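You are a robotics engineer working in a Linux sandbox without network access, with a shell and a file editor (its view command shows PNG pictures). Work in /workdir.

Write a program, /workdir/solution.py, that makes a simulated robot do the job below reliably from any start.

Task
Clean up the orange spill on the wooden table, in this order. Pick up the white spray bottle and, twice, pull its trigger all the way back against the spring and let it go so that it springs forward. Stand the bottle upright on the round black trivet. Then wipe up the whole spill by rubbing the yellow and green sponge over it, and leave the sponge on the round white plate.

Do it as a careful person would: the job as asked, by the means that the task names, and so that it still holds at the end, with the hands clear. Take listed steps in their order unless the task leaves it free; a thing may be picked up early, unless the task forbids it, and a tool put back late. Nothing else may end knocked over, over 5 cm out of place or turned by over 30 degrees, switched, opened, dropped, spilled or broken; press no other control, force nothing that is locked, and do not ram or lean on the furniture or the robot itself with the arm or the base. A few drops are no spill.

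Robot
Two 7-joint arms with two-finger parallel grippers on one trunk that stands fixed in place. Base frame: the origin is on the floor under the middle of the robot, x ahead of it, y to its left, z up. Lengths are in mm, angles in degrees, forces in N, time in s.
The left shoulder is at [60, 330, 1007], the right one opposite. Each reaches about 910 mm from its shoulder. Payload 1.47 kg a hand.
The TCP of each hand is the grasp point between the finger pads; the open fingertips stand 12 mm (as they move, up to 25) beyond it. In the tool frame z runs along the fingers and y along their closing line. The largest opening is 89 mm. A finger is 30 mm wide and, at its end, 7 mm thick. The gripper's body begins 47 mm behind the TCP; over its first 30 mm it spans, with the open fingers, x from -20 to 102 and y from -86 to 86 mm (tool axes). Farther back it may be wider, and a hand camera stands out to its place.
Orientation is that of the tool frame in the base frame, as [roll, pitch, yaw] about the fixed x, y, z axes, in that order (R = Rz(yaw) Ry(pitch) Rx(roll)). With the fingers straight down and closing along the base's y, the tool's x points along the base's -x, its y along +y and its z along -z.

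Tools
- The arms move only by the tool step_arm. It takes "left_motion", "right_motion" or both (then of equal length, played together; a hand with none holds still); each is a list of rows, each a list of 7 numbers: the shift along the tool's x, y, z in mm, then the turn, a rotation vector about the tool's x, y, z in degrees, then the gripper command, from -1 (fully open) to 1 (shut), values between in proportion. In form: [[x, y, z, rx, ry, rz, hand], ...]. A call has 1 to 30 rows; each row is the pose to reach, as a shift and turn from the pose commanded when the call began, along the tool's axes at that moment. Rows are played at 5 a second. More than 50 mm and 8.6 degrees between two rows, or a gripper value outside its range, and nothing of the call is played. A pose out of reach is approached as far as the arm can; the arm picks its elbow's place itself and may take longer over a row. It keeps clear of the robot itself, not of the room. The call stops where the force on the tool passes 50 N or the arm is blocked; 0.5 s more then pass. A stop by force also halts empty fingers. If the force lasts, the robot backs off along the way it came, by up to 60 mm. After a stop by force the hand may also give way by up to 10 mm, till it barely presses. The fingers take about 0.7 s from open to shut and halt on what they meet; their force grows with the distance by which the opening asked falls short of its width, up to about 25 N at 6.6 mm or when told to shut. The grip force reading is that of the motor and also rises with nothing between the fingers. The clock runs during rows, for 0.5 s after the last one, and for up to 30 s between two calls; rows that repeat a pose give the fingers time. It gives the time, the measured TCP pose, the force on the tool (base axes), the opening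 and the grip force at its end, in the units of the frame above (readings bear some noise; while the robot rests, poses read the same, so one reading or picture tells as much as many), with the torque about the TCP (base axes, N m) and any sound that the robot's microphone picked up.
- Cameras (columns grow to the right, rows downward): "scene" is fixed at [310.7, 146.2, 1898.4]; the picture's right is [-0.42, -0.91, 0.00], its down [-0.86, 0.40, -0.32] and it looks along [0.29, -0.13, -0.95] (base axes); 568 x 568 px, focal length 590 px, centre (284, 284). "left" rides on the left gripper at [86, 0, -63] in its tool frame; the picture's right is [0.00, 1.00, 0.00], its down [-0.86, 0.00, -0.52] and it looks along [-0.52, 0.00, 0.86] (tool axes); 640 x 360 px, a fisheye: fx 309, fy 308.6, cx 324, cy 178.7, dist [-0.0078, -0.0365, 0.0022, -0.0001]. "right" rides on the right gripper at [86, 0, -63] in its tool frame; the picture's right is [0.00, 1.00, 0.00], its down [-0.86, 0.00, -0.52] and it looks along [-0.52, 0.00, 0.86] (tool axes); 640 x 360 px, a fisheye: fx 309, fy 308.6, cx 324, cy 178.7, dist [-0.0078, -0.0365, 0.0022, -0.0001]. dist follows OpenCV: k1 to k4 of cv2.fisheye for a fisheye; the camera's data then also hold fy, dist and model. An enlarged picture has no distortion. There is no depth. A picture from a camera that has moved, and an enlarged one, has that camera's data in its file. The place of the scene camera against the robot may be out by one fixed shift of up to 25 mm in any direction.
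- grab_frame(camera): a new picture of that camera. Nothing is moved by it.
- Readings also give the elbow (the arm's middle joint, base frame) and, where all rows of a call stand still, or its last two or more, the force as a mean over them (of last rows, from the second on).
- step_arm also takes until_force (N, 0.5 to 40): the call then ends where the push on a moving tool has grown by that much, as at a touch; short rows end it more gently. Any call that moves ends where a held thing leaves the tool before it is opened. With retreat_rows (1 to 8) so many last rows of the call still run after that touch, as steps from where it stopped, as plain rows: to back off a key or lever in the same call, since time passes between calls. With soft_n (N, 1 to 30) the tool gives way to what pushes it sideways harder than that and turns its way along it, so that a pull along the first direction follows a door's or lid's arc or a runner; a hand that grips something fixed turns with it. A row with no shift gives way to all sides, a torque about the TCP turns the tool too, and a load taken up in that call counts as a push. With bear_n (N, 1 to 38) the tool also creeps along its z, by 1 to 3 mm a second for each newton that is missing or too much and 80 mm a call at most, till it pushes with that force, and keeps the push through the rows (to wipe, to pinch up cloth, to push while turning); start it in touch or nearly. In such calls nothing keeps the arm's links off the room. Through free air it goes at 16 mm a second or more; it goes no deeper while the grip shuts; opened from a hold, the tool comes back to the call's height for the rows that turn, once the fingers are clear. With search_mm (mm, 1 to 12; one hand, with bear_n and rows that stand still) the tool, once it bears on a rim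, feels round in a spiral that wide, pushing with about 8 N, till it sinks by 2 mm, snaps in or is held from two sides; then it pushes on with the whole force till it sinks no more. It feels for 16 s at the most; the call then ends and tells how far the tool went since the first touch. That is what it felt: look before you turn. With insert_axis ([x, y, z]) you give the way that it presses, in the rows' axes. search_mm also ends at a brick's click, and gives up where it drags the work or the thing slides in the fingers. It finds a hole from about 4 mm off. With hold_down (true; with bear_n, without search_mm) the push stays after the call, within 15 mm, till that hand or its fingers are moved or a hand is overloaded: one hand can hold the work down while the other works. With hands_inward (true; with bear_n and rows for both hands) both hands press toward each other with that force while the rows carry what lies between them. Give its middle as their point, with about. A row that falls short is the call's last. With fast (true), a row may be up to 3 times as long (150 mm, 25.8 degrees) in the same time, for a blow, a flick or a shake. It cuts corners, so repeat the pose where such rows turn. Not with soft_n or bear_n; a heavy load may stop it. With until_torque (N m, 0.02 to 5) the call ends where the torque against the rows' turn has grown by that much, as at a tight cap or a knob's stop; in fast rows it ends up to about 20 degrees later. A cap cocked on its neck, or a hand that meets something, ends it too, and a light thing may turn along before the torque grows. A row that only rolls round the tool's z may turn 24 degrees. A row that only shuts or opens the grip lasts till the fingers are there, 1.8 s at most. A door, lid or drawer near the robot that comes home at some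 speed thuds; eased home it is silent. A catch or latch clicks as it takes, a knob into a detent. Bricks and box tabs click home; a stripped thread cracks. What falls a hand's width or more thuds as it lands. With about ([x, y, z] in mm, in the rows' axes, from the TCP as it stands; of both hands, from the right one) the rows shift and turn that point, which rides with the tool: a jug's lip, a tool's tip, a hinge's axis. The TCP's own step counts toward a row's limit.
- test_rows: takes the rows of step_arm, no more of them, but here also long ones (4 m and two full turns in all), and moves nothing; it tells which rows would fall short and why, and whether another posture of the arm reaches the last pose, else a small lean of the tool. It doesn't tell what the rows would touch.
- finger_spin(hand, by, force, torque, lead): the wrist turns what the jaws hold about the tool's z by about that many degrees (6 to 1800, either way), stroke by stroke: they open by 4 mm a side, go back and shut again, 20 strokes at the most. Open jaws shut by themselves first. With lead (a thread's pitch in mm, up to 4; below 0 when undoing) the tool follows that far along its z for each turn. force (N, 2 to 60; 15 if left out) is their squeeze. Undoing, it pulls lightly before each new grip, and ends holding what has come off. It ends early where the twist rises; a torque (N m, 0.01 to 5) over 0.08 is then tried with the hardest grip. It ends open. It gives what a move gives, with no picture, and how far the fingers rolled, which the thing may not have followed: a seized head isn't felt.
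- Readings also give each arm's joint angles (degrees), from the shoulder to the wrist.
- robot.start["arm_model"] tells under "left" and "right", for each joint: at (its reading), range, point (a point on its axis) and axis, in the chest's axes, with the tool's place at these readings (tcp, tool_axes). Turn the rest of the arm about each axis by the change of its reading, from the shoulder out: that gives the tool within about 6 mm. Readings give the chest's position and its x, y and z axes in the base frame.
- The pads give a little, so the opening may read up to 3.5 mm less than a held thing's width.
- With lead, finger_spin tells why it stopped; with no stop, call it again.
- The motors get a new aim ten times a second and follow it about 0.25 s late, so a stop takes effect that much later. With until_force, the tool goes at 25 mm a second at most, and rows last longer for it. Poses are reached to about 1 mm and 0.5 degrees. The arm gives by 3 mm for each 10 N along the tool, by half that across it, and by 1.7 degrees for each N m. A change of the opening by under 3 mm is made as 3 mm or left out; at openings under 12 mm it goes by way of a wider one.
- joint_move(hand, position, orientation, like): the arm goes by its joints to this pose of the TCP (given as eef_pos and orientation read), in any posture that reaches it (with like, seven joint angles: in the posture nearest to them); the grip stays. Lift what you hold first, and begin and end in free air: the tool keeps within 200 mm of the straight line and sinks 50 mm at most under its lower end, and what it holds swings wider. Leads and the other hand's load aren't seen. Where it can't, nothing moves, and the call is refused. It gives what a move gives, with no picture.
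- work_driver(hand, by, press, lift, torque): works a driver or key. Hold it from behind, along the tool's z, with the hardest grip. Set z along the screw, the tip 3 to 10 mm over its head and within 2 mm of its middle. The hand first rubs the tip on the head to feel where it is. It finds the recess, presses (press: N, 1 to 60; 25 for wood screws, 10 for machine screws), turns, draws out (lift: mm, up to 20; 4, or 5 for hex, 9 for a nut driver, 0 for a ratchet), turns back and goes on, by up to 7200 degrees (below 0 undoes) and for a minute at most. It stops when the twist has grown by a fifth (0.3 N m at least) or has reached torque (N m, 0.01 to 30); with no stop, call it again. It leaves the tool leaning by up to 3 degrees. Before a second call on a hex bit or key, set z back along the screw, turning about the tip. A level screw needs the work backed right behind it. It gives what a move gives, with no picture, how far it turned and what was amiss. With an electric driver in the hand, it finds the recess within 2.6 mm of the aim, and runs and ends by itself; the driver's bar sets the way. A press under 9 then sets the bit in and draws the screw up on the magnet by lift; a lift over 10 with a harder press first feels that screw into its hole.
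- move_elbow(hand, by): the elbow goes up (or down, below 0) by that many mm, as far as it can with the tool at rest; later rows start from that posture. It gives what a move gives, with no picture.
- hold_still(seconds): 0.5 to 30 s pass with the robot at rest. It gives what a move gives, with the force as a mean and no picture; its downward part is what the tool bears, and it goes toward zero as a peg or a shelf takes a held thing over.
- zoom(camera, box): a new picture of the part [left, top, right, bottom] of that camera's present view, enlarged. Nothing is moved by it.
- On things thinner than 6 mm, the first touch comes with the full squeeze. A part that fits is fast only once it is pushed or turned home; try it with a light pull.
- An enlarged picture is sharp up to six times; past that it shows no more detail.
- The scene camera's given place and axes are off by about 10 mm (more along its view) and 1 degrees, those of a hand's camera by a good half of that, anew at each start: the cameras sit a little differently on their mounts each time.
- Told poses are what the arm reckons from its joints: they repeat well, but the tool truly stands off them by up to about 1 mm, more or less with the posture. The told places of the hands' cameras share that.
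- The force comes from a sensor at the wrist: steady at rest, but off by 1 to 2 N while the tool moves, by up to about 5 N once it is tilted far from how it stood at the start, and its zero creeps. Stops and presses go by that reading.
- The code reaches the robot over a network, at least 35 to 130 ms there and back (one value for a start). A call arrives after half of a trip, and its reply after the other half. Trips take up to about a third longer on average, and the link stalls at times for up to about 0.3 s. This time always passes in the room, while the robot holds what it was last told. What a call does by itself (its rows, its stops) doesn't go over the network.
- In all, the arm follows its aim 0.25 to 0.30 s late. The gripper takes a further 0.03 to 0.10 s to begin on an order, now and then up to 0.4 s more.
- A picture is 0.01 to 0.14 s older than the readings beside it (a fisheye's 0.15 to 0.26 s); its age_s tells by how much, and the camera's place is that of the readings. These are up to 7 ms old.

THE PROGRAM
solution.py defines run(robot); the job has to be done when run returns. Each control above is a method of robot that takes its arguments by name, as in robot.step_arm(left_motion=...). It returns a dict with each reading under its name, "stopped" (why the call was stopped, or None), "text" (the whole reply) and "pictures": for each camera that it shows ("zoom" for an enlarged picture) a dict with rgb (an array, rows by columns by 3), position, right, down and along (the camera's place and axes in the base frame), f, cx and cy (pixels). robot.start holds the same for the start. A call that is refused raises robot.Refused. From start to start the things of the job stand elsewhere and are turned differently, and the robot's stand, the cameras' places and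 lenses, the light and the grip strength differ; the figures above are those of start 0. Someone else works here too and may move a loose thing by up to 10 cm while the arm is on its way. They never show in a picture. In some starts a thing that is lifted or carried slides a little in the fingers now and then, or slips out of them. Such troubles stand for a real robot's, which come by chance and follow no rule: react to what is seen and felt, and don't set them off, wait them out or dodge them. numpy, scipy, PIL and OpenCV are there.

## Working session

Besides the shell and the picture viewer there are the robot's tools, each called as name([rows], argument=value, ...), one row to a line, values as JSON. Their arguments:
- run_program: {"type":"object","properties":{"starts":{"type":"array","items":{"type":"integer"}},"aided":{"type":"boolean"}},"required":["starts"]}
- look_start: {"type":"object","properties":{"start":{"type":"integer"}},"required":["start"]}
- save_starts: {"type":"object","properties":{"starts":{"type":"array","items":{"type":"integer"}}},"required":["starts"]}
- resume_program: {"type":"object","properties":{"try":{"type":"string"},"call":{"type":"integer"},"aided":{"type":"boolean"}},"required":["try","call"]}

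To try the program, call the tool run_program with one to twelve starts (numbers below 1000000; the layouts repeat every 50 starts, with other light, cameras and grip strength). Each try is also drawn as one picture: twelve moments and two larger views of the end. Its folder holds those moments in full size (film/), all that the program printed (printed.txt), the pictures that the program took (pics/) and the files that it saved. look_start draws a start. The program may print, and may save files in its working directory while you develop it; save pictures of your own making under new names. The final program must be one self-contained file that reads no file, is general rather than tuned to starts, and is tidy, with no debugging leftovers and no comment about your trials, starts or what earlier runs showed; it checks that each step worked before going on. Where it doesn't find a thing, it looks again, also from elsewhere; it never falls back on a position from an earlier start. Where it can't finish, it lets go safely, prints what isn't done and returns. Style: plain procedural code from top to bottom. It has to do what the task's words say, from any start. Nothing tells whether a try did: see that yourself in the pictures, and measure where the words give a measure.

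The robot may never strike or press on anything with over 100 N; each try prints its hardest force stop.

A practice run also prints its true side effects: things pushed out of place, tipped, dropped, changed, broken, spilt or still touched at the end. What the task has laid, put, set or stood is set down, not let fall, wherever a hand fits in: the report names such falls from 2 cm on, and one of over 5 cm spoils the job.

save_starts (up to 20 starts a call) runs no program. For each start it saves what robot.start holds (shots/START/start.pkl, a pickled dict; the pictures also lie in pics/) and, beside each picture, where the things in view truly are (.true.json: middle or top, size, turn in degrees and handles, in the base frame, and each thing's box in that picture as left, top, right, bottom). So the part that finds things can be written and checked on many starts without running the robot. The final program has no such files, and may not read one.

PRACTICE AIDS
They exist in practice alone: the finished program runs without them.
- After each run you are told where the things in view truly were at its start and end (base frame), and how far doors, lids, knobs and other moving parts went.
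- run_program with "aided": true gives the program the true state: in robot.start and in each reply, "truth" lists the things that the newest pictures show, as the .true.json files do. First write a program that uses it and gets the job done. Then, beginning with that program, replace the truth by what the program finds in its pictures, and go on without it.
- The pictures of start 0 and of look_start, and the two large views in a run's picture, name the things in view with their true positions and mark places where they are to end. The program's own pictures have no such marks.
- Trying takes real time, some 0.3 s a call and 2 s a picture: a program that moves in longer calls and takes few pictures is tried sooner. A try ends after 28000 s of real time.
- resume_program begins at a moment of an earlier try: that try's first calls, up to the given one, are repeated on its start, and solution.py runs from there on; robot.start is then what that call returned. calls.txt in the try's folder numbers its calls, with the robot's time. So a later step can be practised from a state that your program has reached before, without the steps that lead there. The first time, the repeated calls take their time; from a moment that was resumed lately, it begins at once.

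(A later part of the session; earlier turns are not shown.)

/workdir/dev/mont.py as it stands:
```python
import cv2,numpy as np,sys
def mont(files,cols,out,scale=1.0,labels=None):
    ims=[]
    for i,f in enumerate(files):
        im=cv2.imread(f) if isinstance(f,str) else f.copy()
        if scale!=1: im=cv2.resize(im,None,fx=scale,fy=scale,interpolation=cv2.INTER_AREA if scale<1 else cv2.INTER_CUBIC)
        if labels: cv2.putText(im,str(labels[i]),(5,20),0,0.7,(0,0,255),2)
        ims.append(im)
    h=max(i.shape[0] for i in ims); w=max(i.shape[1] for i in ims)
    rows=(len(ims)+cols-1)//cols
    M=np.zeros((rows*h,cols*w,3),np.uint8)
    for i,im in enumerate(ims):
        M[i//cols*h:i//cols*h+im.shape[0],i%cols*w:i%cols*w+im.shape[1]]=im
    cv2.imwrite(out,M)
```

View /tmp/m.png

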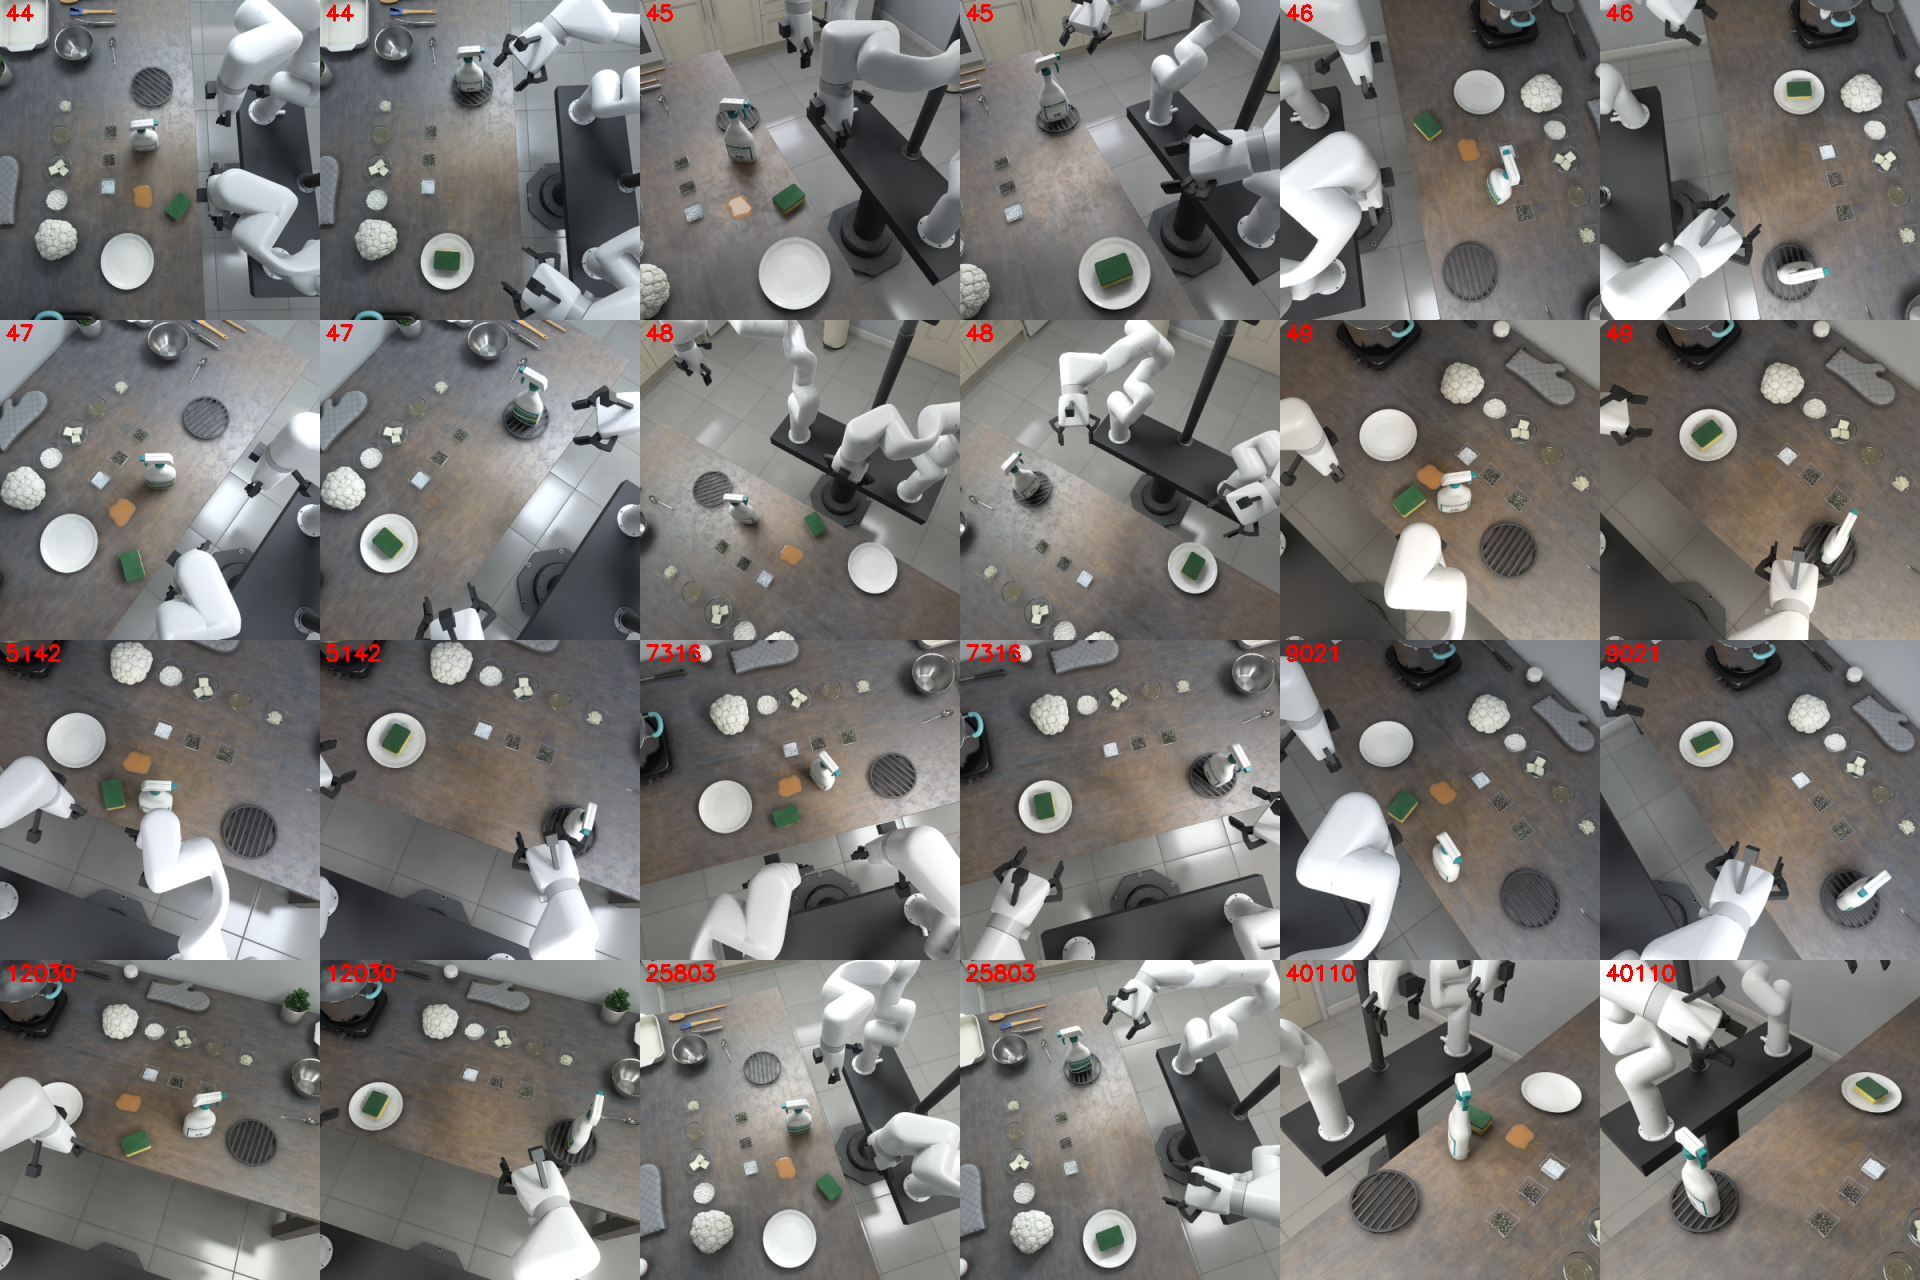

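```bash
cd /workdir && python - <<'E'
import sys; sys.path.insert(0,'dev')
from mont import mont
a='runs/035_start49/pics/'
f=[a+'039_left.png',a+'040_right.png',a+'049_left.png',a+'050_right.png']
mont(f,2,'/tmp/m.png',0.8,[x[-13:] for x in f])
E
sed -n 33,39p runs/035_start49/calls.txt; ls runs/035_start49/film
```

```text
33 48.2 s grab_frame
34 50.2 s step_arm
35 51.9 s step_arm
36 53.0 s hold_still
37 55.1 s step_arm
38 56.9 s step_arm
39 58.1 s hold_still
00_0s.png
01_17s.png
02_36s.png
03_53s.png
04_63s.png
05_87s.png
06_98s.png
07_117s.png
08_133s.png
09_157s.png
10_179s.png
11_202s.png
```

View /tmp/m.png

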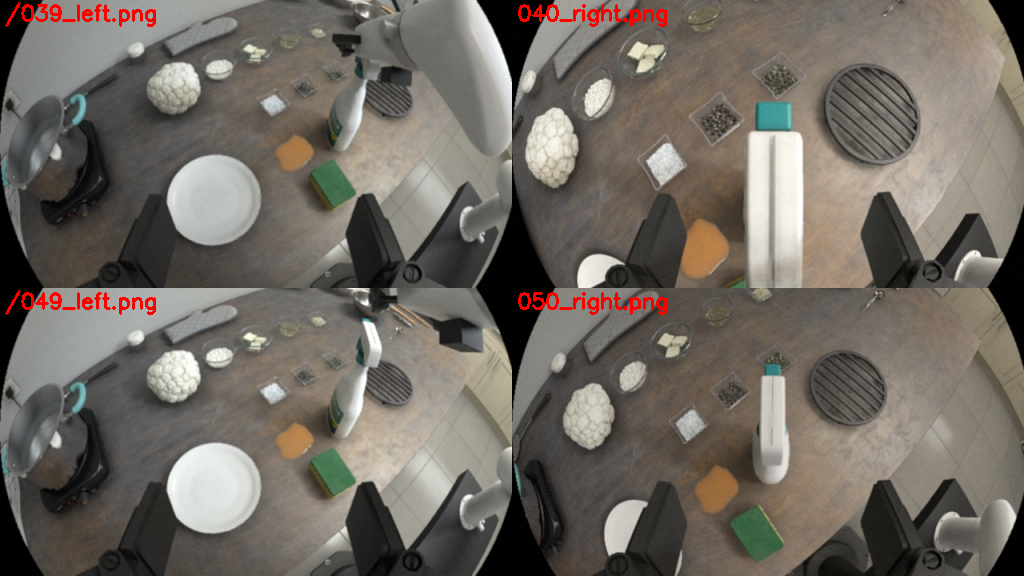

